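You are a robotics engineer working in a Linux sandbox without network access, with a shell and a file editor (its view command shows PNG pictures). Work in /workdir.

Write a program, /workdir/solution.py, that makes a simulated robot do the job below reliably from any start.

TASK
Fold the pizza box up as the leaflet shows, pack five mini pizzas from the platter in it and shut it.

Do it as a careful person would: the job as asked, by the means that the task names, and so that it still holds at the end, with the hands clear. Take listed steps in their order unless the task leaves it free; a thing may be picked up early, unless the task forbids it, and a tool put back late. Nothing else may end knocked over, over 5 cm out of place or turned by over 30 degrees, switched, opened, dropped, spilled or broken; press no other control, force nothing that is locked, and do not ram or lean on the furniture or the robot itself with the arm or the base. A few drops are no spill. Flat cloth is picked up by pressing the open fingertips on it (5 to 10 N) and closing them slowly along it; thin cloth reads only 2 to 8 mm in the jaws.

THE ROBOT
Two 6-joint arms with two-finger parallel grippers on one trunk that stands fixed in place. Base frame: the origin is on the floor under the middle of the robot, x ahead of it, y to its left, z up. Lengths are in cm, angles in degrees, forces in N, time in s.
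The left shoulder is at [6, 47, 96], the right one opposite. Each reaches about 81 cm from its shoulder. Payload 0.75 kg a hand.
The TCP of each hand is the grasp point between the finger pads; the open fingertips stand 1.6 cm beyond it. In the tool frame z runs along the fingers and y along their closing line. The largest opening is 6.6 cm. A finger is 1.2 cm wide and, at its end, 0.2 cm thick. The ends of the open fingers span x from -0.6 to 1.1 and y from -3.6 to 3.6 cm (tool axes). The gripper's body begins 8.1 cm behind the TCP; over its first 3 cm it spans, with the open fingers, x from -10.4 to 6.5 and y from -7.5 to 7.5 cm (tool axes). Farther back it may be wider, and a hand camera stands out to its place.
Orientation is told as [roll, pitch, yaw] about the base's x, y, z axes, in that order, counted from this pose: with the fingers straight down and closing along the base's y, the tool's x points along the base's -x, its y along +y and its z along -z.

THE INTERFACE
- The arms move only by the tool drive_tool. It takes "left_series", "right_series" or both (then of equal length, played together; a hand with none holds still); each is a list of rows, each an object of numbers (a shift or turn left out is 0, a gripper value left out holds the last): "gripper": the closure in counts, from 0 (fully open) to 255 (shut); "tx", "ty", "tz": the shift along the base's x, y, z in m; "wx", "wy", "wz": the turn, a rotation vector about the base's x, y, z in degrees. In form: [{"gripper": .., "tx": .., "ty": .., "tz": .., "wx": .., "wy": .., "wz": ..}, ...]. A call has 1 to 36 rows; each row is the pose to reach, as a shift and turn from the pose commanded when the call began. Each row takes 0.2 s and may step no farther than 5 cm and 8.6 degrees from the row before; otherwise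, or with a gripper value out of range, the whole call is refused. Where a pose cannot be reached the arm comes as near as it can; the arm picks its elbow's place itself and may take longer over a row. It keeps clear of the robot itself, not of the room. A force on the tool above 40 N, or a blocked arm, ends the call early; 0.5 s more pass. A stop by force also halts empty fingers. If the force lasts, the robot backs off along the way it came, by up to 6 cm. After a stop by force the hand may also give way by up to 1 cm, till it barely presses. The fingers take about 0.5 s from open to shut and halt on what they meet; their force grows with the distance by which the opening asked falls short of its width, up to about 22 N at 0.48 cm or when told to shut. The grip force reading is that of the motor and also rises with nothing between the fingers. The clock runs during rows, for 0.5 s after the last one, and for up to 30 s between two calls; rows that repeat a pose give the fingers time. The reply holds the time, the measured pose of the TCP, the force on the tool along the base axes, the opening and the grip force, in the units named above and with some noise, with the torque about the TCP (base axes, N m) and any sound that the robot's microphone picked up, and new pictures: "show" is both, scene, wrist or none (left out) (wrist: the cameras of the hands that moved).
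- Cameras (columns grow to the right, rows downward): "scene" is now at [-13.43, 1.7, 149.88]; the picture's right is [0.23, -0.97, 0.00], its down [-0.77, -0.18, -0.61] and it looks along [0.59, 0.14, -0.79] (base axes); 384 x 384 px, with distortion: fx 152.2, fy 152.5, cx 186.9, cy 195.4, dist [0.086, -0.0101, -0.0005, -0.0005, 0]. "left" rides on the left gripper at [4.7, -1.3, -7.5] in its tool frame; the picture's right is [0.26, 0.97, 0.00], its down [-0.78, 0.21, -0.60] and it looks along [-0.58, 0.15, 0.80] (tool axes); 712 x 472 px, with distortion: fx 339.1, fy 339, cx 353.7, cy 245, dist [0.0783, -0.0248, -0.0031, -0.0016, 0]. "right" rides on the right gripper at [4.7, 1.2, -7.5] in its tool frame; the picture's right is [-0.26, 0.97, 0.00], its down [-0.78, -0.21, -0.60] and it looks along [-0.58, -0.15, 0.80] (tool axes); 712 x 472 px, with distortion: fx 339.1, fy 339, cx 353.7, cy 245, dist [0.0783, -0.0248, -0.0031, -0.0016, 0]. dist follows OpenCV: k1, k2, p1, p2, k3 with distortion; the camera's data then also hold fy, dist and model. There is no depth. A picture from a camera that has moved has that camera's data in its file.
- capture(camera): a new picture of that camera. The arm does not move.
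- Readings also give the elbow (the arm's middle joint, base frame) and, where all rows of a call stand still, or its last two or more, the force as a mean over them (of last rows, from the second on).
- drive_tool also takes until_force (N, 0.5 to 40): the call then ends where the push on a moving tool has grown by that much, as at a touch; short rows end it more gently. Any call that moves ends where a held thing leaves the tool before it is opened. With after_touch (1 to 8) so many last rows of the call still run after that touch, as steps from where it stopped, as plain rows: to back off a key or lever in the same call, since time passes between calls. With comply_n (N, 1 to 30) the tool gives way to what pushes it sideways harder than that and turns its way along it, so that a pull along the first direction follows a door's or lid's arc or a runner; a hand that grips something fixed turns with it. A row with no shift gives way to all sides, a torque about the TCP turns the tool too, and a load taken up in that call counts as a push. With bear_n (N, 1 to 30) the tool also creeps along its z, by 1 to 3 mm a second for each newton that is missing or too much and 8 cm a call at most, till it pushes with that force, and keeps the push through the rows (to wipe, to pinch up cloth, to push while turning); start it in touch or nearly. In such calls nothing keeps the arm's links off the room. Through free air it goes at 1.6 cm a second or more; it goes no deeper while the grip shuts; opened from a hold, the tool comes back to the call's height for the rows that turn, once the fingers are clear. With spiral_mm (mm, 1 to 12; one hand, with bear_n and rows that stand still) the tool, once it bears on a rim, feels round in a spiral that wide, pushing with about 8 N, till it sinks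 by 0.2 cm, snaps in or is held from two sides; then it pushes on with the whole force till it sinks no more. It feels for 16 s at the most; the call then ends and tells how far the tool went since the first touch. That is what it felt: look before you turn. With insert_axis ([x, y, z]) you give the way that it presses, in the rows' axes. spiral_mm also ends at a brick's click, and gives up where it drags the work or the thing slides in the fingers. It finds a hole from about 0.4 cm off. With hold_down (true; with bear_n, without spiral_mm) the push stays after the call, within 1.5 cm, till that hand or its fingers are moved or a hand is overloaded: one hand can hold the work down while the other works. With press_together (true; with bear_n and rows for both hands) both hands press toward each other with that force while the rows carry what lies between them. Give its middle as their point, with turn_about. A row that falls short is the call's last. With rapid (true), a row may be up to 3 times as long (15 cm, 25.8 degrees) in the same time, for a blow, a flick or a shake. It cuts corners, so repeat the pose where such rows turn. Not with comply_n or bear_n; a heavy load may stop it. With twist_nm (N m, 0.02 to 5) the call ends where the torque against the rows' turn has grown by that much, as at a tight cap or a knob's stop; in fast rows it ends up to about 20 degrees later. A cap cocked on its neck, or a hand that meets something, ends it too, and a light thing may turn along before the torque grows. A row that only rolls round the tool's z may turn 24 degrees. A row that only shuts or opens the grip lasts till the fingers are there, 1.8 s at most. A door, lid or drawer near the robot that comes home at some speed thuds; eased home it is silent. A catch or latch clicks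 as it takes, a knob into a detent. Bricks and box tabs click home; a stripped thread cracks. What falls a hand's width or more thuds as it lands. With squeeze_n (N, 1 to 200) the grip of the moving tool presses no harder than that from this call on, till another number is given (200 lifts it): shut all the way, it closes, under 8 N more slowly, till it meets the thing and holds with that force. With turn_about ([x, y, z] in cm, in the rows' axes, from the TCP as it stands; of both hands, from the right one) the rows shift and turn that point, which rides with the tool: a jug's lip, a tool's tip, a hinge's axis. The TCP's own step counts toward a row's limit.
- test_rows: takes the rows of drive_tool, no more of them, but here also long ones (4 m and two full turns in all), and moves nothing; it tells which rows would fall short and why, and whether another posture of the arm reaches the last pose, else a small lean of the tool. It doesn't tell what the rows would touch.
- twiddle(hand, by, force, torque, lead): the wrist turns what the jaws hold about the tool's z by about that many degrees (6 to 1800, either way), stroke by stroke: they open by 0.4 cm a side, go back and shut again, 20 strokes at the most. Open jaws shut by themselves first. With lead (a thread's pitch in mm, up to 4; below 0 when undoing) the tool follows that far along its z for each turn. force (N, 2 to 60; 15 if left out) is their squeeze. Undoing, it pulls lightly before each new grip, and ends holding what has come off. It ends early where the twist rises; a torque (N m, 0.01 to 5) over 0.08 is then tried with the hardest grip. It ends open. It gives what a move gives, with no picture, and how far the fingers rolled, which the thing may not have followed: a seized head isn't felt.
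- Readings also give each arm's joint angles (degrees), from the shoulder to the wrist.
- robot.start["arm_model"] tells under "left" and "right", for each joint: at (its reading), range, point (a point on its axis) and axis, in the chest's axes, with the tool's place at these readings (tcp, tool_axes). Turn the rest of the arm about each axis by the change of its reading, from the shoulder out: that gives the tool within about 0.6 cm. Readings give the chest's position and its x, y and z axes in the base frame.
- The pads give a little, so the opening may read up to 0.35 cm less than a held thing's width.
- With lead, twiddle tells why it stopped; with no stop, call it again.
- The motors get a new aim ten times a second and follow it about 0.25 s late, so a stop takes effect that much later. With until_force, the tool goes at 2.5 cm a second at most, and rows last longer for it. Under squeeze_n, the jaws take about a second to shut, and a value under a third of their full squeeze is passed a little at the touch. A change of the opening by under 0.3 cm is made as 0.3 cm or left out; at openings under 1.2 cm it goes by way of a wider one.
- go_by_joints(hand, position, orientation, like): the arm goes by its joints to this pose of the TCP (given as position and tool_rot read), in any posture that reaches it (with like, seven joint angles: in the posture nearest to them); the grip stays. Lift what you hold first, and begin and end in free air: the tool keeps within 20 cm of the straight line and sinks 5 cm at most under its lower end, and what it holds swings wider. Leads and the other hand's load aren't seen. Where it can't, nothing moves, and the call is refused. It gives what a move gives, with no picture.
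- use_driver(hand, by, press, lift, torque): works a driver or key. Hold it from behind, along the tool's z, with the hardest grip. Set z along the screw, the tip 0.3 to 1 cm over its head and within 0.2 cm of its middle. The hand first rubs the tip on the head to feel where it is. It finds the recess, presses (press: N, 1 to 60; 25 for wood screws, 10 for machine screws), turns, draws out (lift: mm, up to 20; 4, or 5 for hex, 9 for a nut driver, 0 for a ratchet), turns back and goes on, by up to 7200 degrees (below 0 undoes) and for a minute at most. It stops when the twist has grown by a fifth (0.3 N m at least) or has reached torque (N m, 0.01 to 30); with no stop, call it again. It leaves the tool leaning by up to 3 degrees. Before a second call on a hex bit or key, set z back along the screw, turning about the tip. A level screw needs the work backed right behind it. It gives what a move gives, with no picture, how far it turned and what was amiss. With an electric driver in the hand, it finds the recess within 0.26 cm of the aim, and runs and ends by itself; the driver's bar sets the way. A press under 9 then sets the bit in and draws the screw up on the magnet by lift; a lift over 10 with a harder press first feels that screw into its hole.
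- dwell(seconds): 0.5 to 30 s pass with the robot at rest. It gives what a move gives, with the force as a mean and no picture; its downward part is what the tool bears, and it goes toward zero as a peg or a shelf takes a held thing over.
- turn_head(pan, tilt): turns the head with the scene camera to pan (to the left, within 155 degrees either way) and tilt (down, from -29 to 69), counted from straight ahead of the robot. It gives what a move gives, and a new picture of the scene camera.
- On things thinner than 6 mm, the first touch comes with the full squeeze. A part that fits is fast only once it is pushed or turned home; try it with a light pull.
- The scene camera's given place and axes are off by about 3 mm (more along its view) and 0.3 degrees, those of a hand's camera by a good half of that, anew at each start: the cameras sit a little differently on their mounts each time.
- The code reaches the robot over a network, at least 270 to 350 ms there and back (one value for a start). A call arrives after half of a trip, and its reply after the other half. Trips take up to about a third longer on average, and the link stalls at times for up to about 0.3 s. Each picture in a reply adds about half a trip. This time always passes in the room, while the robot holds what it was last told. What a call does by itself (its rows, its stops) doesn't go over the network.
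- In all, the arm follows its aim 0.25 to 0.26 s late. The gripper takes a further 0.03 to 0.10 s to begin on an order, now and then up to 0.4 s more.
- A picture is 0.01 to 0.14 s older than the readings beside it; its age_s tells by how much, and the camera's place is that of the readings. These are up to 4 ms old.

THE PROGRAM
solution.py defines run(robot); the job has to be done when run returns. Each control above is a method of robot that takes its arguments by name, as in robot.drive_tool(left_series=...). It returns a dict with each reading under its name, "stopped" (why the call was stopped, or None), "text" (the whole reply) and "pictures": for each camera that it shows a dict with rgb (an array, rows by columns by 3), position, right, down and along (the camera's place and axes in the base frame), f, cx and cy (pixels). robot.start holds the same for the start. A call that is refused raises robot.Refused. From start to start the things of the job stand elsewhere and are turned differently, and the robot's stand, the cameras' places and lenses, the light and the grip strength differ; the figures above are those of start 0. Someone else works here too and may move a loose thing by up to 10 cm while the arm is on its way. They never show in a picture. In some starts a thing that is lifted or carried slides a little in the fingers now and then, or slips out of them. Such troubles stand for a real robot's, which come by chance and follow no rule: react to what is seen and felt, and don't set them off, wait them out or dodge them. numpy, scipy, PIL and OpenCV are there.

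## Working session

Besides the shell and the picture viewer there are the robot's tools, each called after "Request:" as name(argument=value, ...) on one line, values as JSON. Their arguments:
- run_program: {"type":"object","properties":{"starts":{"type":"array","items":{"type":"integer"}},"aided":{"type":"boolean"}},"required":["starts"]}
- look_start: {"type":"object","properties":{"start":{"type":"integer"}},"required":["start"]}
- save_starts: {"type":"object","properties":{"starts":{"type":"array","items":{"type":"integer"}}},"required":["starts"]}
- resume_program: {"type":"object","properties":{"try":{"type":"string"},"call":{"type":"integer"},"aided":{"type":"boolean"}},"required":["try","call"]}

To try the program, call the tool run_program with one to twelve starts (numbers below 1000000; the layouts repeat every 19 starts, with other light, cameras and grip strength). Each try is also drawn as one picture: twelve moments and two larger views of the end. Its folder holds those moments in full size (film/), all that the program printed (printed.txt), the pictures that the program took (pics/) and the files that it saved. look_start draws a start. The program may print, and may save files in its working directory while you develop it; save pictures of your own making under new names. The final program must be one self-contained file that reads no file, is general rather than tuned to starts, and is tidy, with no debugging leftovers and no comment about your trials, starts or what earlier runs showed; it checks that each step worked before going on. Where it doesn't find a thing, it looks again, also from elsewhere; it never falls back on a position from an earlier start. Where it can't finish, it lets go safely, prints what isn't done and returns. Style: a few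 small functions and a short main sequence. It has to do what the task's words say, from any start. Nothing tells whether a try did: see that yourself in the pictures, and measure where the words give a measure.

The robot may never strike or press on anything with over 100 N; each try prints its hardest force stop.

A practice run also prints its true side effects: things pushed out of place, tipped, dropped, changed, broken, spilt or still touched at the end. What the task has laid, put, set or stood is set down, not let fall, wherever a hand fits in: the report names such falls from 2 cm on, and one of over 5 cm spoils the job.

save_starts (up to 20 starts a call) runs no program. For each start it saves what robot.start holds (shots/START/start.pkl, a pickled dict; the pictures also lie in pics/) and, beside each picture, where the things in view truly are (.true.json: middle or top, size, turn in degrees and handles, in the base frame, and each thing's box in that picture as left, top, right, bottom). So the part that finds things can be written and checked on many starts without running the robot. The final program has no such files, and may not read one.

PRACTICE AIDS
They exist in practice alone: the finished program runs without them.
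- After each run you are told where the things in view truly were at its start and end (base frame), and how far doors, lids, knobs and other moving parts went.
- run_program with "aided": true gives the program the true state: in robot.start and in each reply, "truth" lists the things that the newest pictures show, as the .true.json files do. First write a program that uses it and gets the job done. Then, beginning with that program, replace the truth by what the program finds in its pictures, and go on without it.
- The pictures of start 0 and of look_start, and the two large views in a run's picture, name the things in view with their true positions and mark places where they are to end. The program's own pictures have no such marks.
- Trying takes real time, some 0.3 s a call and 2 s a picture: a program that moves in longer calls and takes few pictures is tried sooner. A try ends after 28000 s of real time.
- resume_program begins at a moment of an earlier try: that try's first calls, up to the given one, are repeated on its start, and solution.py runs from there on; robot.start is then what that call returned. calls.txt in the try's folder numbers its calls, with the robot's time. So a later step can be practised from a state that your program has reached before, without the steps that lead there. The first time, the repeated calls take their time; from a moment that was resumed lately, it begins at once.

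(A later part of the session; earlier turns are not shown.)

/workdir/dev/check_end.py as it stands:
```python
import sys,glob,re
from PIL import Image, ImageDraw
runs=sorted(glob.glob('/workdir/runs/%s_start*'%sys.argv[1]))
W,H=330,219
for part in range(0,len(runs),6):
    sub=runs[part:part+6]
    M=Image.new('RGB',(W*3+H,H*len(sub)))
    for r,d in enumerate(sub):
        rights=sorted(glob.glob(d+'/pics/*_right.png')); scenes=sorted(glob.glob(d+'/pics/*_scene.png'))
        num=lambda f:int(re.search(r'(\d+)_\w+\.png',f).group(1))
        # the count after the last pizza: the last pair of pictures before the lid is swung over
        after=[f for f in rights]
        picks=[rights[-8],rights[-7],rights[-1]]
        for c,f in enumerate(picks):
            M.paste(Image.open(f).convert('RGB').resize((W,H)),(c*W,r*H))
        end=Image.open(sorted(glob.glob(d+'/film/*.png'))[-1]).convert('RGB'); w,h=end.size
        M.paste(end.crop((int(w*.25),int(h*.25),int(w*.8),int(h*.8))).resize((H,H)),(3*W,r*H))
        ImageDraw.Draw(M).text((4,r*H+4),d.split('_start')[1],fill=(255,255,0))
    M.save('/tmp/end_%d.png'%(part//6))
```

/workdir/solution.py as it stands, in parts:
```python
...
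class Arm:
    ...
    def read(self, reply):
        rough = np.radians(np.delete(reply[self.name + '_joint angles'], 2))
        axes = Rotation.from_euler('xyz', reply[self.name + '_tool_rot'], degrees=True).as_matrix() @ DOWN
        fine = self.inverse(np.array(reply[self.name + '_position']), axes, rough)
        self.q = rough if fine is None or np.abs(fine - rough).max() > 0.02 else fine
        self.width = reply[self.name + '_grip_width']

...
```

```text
Trying again to turn the blank round: the box is not where it was
Trying again to turn the blank round: the box is not where it was
Trying again to turn the blank round: the box is not where it was
Trying again to turn the blank round: the box is not where it was
Trying again to turn the blank round: it found no way there; nothing moved
Trying again to turn the blank round: the box is not where it was
Trying again to turn the blank round: the box is not where it was
Trying again to turn the blank round: the box is not where it was
Trying again to slide the box into place: the box is not where it was

start 950000: the program ran to its end; ended at 1895 s after 621 calls; force stops 0; side effects: none; picture: runs/077_start950000/film.png
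truly, at the start (base frame, cm): pizza box middle [33.7, 33.1, 74.1], turned 31.0 degrees; mini pizza middle [48.1, -9.5, 76.0], turned 75.0 degrees; pizza box inside top [33.7, 33.3, 74.3], turned 31.0 degrees; mini pizza middle [45.1, 5.5, 76.0], turned -135.0 degrees; mini pizza middle [51.1, -0.5, 76.0], turned 5.0 degrees; mini pizza middle [42.1, -3.4, 76.0], turned -65.0 degrees; mini pizza middle [57.1, -6.6, 76.0], turned 145.0 degrees; pizza box front wall middle [40.2, 22.3, 74.1], turned to -0.0 degrees (shut 90.0, open 0.0); pizza box wall top middle [41.6, 20.0, 74.1], turned to 0.0 degrees (shut 90.0, open 0.0); pizza box left front ear middle [30.0, 16.0, 74.1], turned to -0.0 degrees (shut 90.0, open 0.0); pizza box inner wall middle [43.0, 17.7, 74.1], turned to 0.0 degrees (shut 90.0, open 0.0); pizza box left side middle [23.4, 26.9, 74.1], turned to 0.0 degrees (shut 90.0, open 0.0); pizza box right front ear middle [50.6, 28.4, 74.1], turned to -0.0 degrees (shut 90.0, open 0.0); pizza box right side middle [44.1, 39.3, 74.1], turned to 0.0 degrees (shut 90.0, open 0.0); pizza box back wall middle [27.3, 43.9, 74.1], turned to -0.0 degrees (shut 90.0, open 0.0); platter middle [48.1, -3.5, 74.6], turned -135.0 degrees
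truly, at the end (base frame, cm): pizza box middle [38.3, 25.3, 74.1], turned 4.0 degrees; mini pizza middle [41.7, 31.0, 75.1], turned -100.0 degrees; pizza box inside top [38.3, 25.5, 74.3], turned 4.0 degrees; mini pizza middle [38.0, 25.7, 75.1], turned 43.0 degrees; mini pizza middle [34.8, 20.9, 75.1], turned -171.0 degrees; pizza box left back ear middle [30.6, 34.6, 76.6], turned to 89.5 degrees (shut 90.0, open 0.0); pizza box lid middle [38.3, 26.0, 78.7], turned to 93.7 degrees (shut 90.0, open 0.0); pizza box left side middle [28.7, 24.6, 76.6], turned to 89.4 degrees (shut 90.0, open 0.0); pizza box back wall middle [37.6, 35.5, 76.6], turned to 87.5 degrees (shut 90.0, open 0.0); pizza box right back ear middle [44.5, 35.6, 76.6], turned to 89.4 degrees (shut 90.0, open 0.0); pizza box wall top middle [39.1, 15.5, 79.0], turned to 88.1 degrees (shut 90.0, open 0.0); pizza box left front ear middle [32.3, 15.0, 76.6], turned to 89.6 degrees (shut 90.0, open 0.0); pizza box right lid wing middle [47.3, 26.4, 76.9], turned to 95.2 degrees (shut 90.0, open 0.0); pizza box lid flap middle [39.0, 16.3, 76.6], turned to 86.0 degrees (shut 90.0, open 0.0); pizza box inner wall middle [39.0, 15.9, 76.6], turned to 91.1 degrees (shut 90.0, open 0.0); pizza box right side middle [48.0, 26.0, 76.6], turned to 89.4 degrees (shut 90.0, open 0.0)
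truly, parts that move: pizza box front wall turns from 90 (shut) to 0 (open) degrees: -0 at the start, -0.1 to 99 on the way, 89.4 at the end; pizza box wall top turns from 90 (shut) to 0 (open) degrees: 0 at the start, 0 to 88.2 on the way, 88.1 at the end; pizza box left front ear turns from 90 (shut) to 0 (open) degrees: -0 at the start, -4.1 to 140.9 on the way, 89.6 at the end; pizza box inner wall turns from 90 (shut) to 0 (open) degrees: 0 at the start, 0 to 114.9 on the way, 91.1 at the end; pizza box left side turns from 90 (shut) to 0 (open) degrees: 0 at the start, 0 to 136.7 on the way, 89.4 at the end; pizza box right front ear turns from 90 (shut) to 0 (open) degrees: -0 at the start, -1.7 to 143.3 on the way, 89.6 at the end; pizza box right side turns from 90 (shut) to 0 (open) degrees: 0 at the start, 0 to 135.3 on the way, 89.4 at the end; pizza box back wall turns from 90 (shut) to 0 (open) degrees: -0 at the start, -0.1 to 90.6 on the way, 87.5 at the end

start 250813: the program ran to its end; ended at 1627 s after 540 calls; force stops 0; side effects: none; picture: runs/077_start250813/film.png
truly, at the start (base frame, cm): pizza box middle [40.6, 9.8, 74.1], turned 18.0 degrees; mini pizza middle [59.3, -31.4, 76.0], turned 120.0 degrees; pizza box inside top [40.6, 10.0, 74.3], turned 18.0 degrees; mini pizza middle [50.6, -35.0, 76.0], turned -170.0 degrees; mini pizza middle [52.7, -25.8, 76.0], turned -100.0 degrees; mini pizza middle [44.1, -29.5, 76.0], turned -30.0 degrees; mini pizza middle [57.1, -40.5, 76.0], turned 50.0 degrees; pizza box left side middle [29.1, 6.1, 74.1], turned to 0.0 degrees (shut 90.0, open 0.0); pizza box left front ear middle [33.0, -6.0, 74.1], turned to -0.0 degrees (shut 90.0, open 0.0); pizza box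 front wall middle [44.4, -2.2, 74.1], turned to -0.0 degrees (shut 90.0, open 0.0); pizza box left back ear middle [25.3, 18.1, 74.1], turned to 0.0 degrees (shut 90.0, open 0.0); pizza box wall top middle [45.3, -4.8, 74.1], turned to -0.0 degrees (shut 90.0, open 0.0); pizza box inner wall middle [46.1, -7.3, 74.1], turned to 0.0 degrees (shut 90.0, open 0.0); pizza box back wall middle [36.8, 21.8, 74.1], turned to -0.0 degrees (shut 90.0, open 0.0); platter middle [53.3, -31.8, 74.6], turned 50.0 degrees; pizza box right side middle [52.1, 13.5, 74.1], turned to 0.0 degrees (shut 90.0, open 0.0)
truly, at the end (base frame, cm): pizza box middle [39.3, -1.7, 74.1], turned -8.0 degrees; pizza box inside top [39.3, -1.5, 74.3], turned -8.0 degrees; pizza box wall top middle [38.0, -11.4, 79.0], turned to 85.0 degrees (shut 90.0, open 0.0); pizza box left front ear middle [31.3, -10.5, 76.6], turned to 89.6 degrees (shut 90.0, open 0.0); pizza box front wall middle [37.9, -11.7, 76.6], turned to 89.4 degrees (shut 90.0, open 0.0); pizza box left back ear middle [33.8, 9.0, 76.6], turned to 90.2 degrees (shut 90.0, open 0.0); pizza box inner wall middle [38.0, -11.0, 76.7], turned to 94.1 degrees (shut 90.0, open 0.0); pizza box lid flap middle [38.1, -10.6, 76.3], turned to 85.8 degrees (shut 90.0, open 0.0); pizza box back wall middle [40.7, 8.5, 76.6], turned to 87.9 degrees (shut 90.0, open 0.0); platter middle [53.3, -31.8, 74.6], turned 50.0 degrees; pizza box right back ear middle [47.6, 7.1, 76.6], turned to 90.2 degrees (shut 90.0, open 0.0); pizza box lid middle [39.4, -1.0, 78.6], turned to 94.0 degrees (shut 90.0, open 0.0); pizza box left side middle [29.7, -0.3, 76.6], turned to 89.5 degrees (shut 90.0, open 0.0); pizza box right lid wing middle [48.3, -2.5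, 76.7], turned to 95.5 degrees (shut 90.0, open 0.0); pizza box right side middle [48.9, -3.0, 76.6], turned to 89.5 degrees (shut 90.0, open 0.0)
truly, parts that move: pizza box left side turns from 90 (shut) to 0 (open) degrees: 0 at the start, 0 to 135.4 on the way, 89.5 at the end; pizza box left front ear turns from 90 (shut) to 0 (open) degrees: -0 at the start, -1.7 to 142.8 on the way, 89.6 at the end; pizza box front wall turns from 90 (shut) to 0 (open) degrees: -0 at the start, -0.1 to 100.5 on the way, 89.4 at the end; pizza box left back ear turns from 90 (shut) to 0 (open) degrees: 0 at the start, -1.7 to 172 on the way, 90.2 at the end; pizza box wall top turns from 90 (shut) to 0 (open) degrees: -0 at the start, -0 to 85.7 on the way, 85 at the end; pizza box inner wall turns from 90 (shut) to 0 (open) degrees: 0 at the start, 0 to 112.3 on the way, 94.1 at the end; pizza box back wall turns from 90 (shut) to 0 (open) degrees: -0 at the start, -0.1 to 90.5 on the way, 87.9 at the end; pizza box right side turns from 90 (shut) to 0 (open) degrees: 0 at the start, 0 to 134.8 on the way, 89.5 at the end

start 733404: the program ran to its end; ended at 1502 s after 510 calls; force stops 0; side effects: none; picture: runs/077_start733404/film.png
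truly, at the start (base frame, cm): pizza box middle [40.0, 5.6, 74.1], turned -21.0 degrees; mini pizza middle [46.0, -36.5, 76.0], turned -125.0 degrees; pizza box inside top [40.0, 5.8, 74.3], turned -21.0 degrees; mini pizza middle [41.1, -28.5, 76.0], turned -55.0 degrees; mini pizza middle [54.5, -35.8, 76.0], turned 95.0 degrees; mini pizza middle [49.6, -27.8, 76.0], turned 165.0 degrees; mini pizza middle [37.6, -37.2, 76.0], turned 15.0 degrees; pizza box left front ear middle [24.1, -1.9, 74.1], turned to -0.0 degrees (shut 90.0, open 0.0); pizza box left side middle [28.7, 10.0, 74.1], turned to 0.0 degrees (shut 90.0, open 0.0); pizza box front wall middle [35.4, -6.1, 74.1], turned to -0.0 degrees (shut 90.0, open 0.0); pizza box wall top middle [34.4, -8.7, 74.1], turned to 0.0 degrees (shut 90.0, open 0.0); pizza box inner wall middle [33.4, -11.2, 74.1], turned to 0.0 degrees (shut 90.0, open 0.0); pizza box right front ear middle [46.6, -10.6, 74.1], turned to -0.0 degrees (shut 90.0, open 0.0); pizza box left back ear middle [33.3, 21.7, 74.1], turned to 0.0 degrees (shut 90.0, open 0.0); pizza box right side middle [51.2, 1.3, 74.1], turned to 0.0 degrees (shut 90.0, open 0.0); pizza box back wall middle [44.5, 17.3, 74.1], turned to -0.0 degrees (shut 90.0, open 0.0)
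truly, at the end (base frame, cm): pizza box middle [39.5, -0.9, 74.1], turned -2.0 degrees; pizza box inside top [39.5, -0.7, 74.3], turned -2.0 degrees; platter middle [45.7, -32.3, 74.6], turned 95.0 degrees; pizza box wall top middle [39.3, -10.7, 79.0], turned to 87.7 degrees (shut 90.0, open 0.0); pizza box left front ear middle [32.5, -10.5, 76.6], turned to 89.6 degrees (shut 90.0, open 0.0); pizza box left back ear middle [32.8, 9.1, 76.6], turned to 89.6 degrees (shut 90.0, open 0.0); pizza box front wall middle [39.2, -11.1, 76.6], turned to 89.4 degrees (shut 90.0, open 0.0); pizza box inner wall middle [39.3, -10.4, 76.6], turned to 91.5 degrees (shut 90.0, open 0.0); pizza box lid flap middle [39.3, -9.9, 76.7], turned to 86.4 degrees (shut 90.0, open 0.0); pizza box back wall middle [39.8, 9.4, 76.6], turned to 87.5 degrees (shut 90.0, open 0.0); pizza box right back ear middle [46.8, 8.7, 76.6], turned to 89.6 degrees (shut 90.0, open 0.0); pizza box left side middle [29.9, -0.6, 76.6], turned to 89.3 degrees (shut 90.0, open 0.0); pizza box lid middle [39.6, -0.2, 78.8], turned to 93.3 degrees (shut 90.0, open 0.0); pizza box right lid wing middle [48.6, -0.7, 76.9], turned to 94.4 degrees (shut 90.0, open 0.0); pizza box right side middle [49.2, -1.2, 76.6], turned to 89.3 degrees (shut 90.0, open 0.0)
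truly, parts that move: pizza box left front ear turns from 90 (shut) to 0 (open) degrees: -0 at the start, -4.5 to 142.5 on the way, 89.6 at the end; pizza box left side turns from 90 (shut) to 0 (open) degrees: 0 at the start, 0 to 136.9 on the way, 89.3 at the end; pizza box front wall turns from 90 (shut) to 0 (open) degrees: -0 at the start, -0.1 to 99.4 on the way, 89.4 at the end; pizza box wall top turns from 90 (shut) to 0 (open) degrees: 0 at the start, 0 to 87.8 on the way, 87.7 at the end; pizza box inner wall turns from 90 (shut) to 0 (open) degrees: 0 at the start, 0 to 113.5 on the way, 91.5 at the end; pizza box right front ear turns from 90 (shut) to 0 (open) degrees: -0 at the start, -3.4 to 139.4 on the way, 89.6 at the end; pizza box left back ear turns from 90 (shut) to 0 (open) degrees: 0 at the start, -4.5 to 172 on the way, 89.6 at the end; pizza box right side turns from 90 (shut) to 0 (open) degrees: 0 at the start, 0 to 136.4 on the way, 89.3 at the end
```

```bash
cd /workdir; cmp solution.py tmp/solution_076.py && echo same
python3 - <<'EOF'
import re
s=open('/workdir/dev/check_end.py').read()
s=s.replace("picks=[rights[-8],rights[-7],rights[-1]]","picks=[rights[-9],rights[-8],rights[-1]]")
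open('/workdir/dev/check_end.py','w').write(s)
EOF
python3 dev/check_end.py 077; grep -c . runs/077_start*/printed.txt; grep -l -E "Stopped|not in the fingers" runs/07[67]_start*/printed.txt
```

```text
same
runs/077_start133/printed.txt:0
runs/077_start134/printed.txt:1
runs/077_start135/printed.txt:0
runs/077_start136/printed.txt:0
runs/077_start137/printed.txt:0
runs/077_start138/printed.txt:1
runs/077_start139/printed.txt:0
runs/077_start250813/printed.txt:0
runs/077_start501607/printed.txt:14
runs/077_start733404/printed.txt:0
runs/077_start7600/printed.txt:2
runs/077_start950000/printed.txt:0
```

View /tmp/end_0.png

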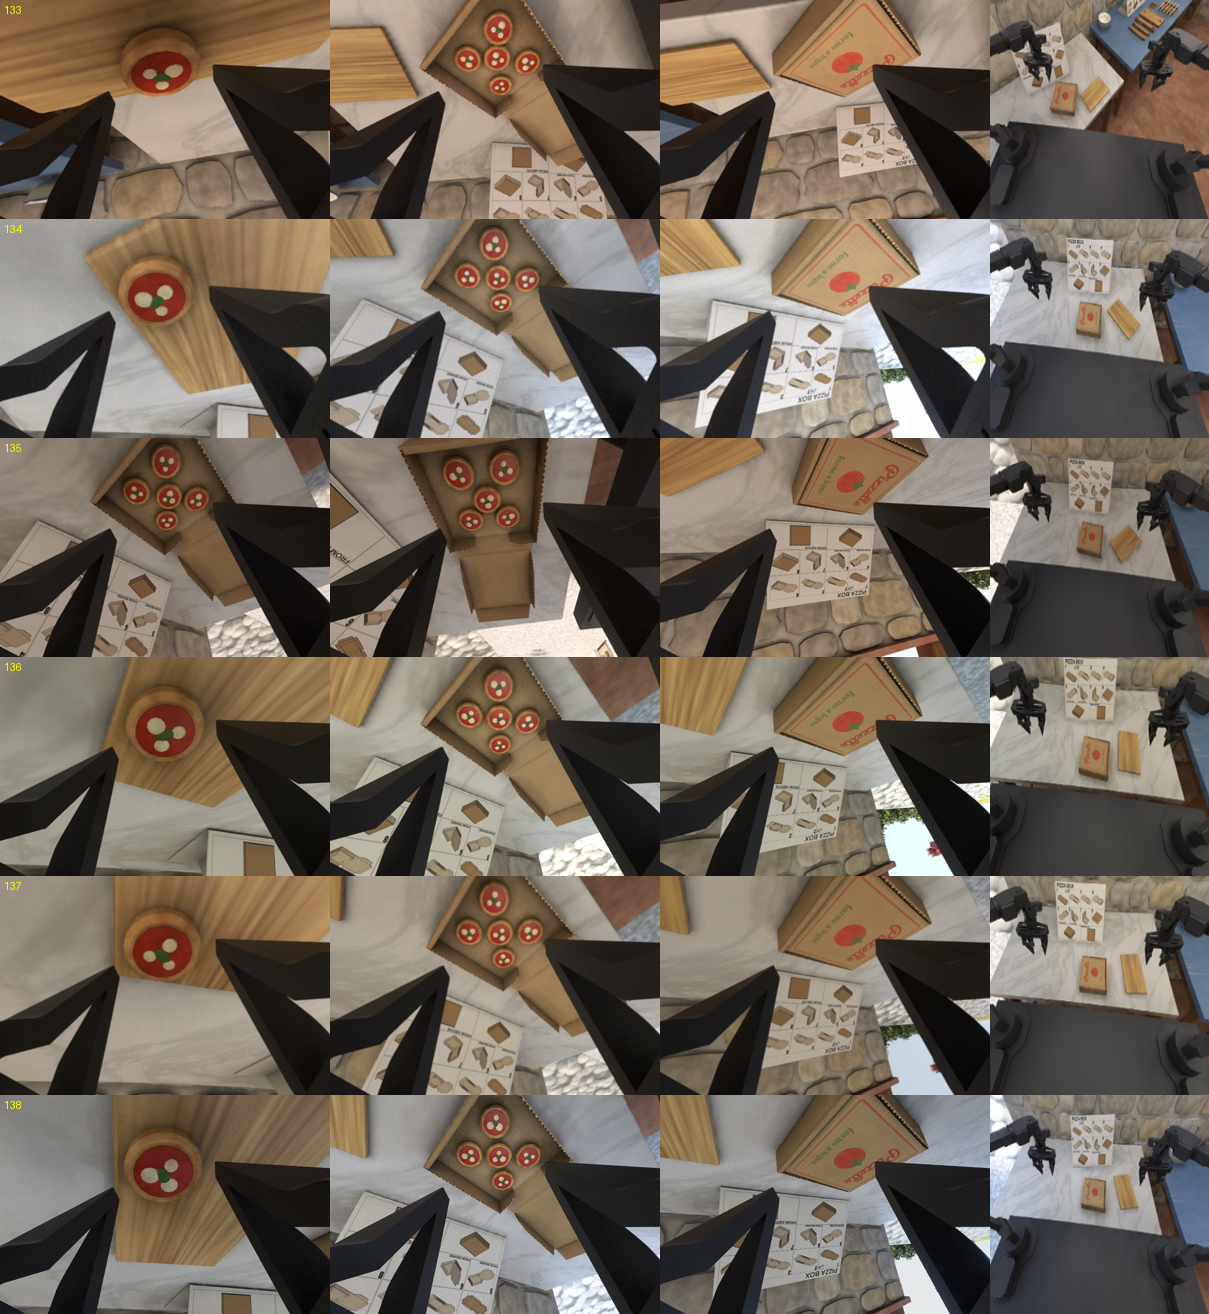

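View /tmp/end_1.png

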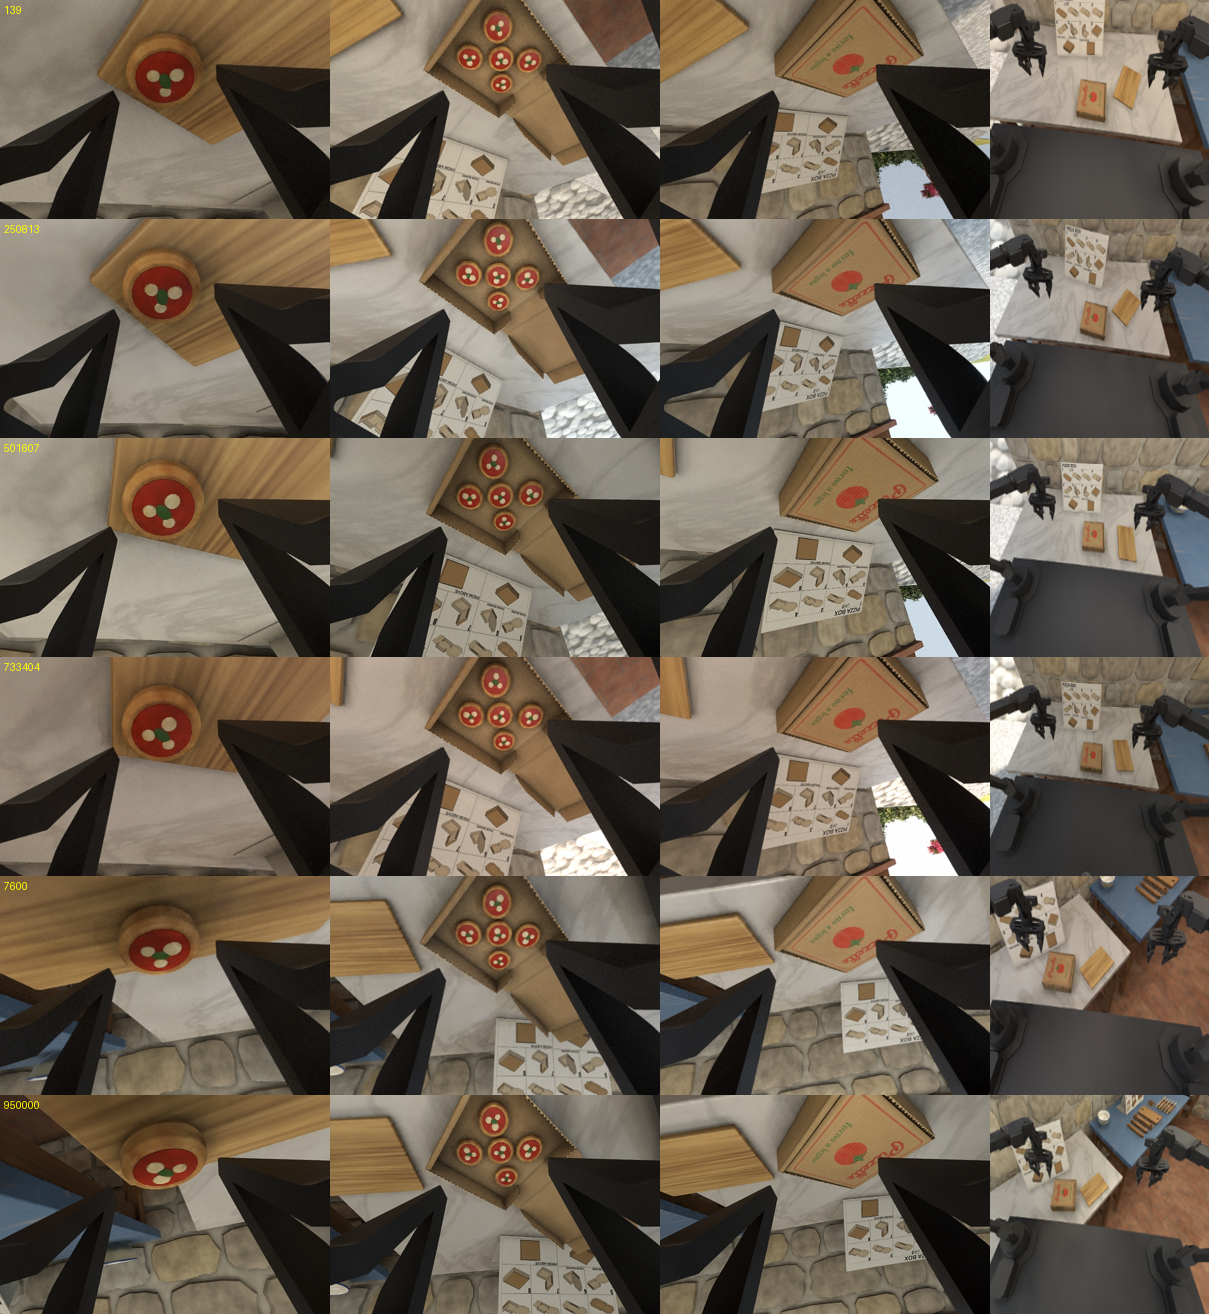

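```bash
cd /workdir && cmp solution.py tmp/solution_076.py && echo identical && python3 -m py_compile solution.py && echo compiles && wc -l solution.py && grep -nE "open\(|pickle|np\.load|imread|imwrite|truth|\.save\(" solution.py; tail -n 45 solution.py
```

```text
identical
compiles
1781 solution.py

    def once(_):
        if lid_angle(bench) < 162:
            tuck_lid(bench)
            look()
        if lid_angle(bench) >= 162:
            bench.expect(about({'back': 88, 'lid': 94, 'flap': 86}, 6), *OPEN_LID)
            bench.do(bench.right, (pressing(np.array([0, -7, WALL]), pointing(70, tilt), 5) for tilt in (30, 36)))

    bench.insist('shut the lid', lambda: lid_angle(bench) > 174, once, look, 5, False)


def tidy_up(bench):
    """If the platter was pushed aside, push the shut box out of its place and draw it back."""
    def push_box(_):
        way = bench.box.axes[:, 1]
        shift = way * next((d for d in range(1, 30) if not crowds(bench.box.but(way * d), home)), 30) + way
        bench.push(bench.right, bench.box.world([0, -10.3, 2.5]), shift)
        bench.box = bench.box.but(shift)

    def draw_platter(attempt):
        first, last = (flat(bench.box.local(p.place)) + UP * (PLATTER_HEIGHT - CARD) for p in (bench.platter, home))
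        bench.do(bench.right, (dragging(first, last + unit(last - first), axes, 14 + 2 * attempt) for axes in bench.upright(bench.right, first)))

    home = bench.platter_home
    if home:
        bench.insist('push the box aside', lambda: not crowds(bench.box, home), push_box, lambda: bench.search(30, 10), at_home=False)
        bench.find_platter()
        bench.insist('draw the platter back', lambda: np.linalg.norm(bench.platter.place - home.place) < 2.5, draw_platter,
                     bench.find_platter, at_home=False)


STEPS = lay_out, raise_sides, tuck_ears, raise_front, roll_front, raise_lid, pack, shut, tidy_up


def run(robot):
    bench, left_to_do = Bench(robot), list(STEPS)
    try:
        while left_to_do:
            left_to_do[0](bench)
            del left_to_do[0]
        bench.park(*bench.rig.arms)
    except Trouble as trouble:
        print('Stopped: %s. Not done: %s.' % (trouble, ', '.join(step.__name__.replace('_', ' ') for step in left_to_do) or 'clearing the hands'))
        bench.let_go()
```

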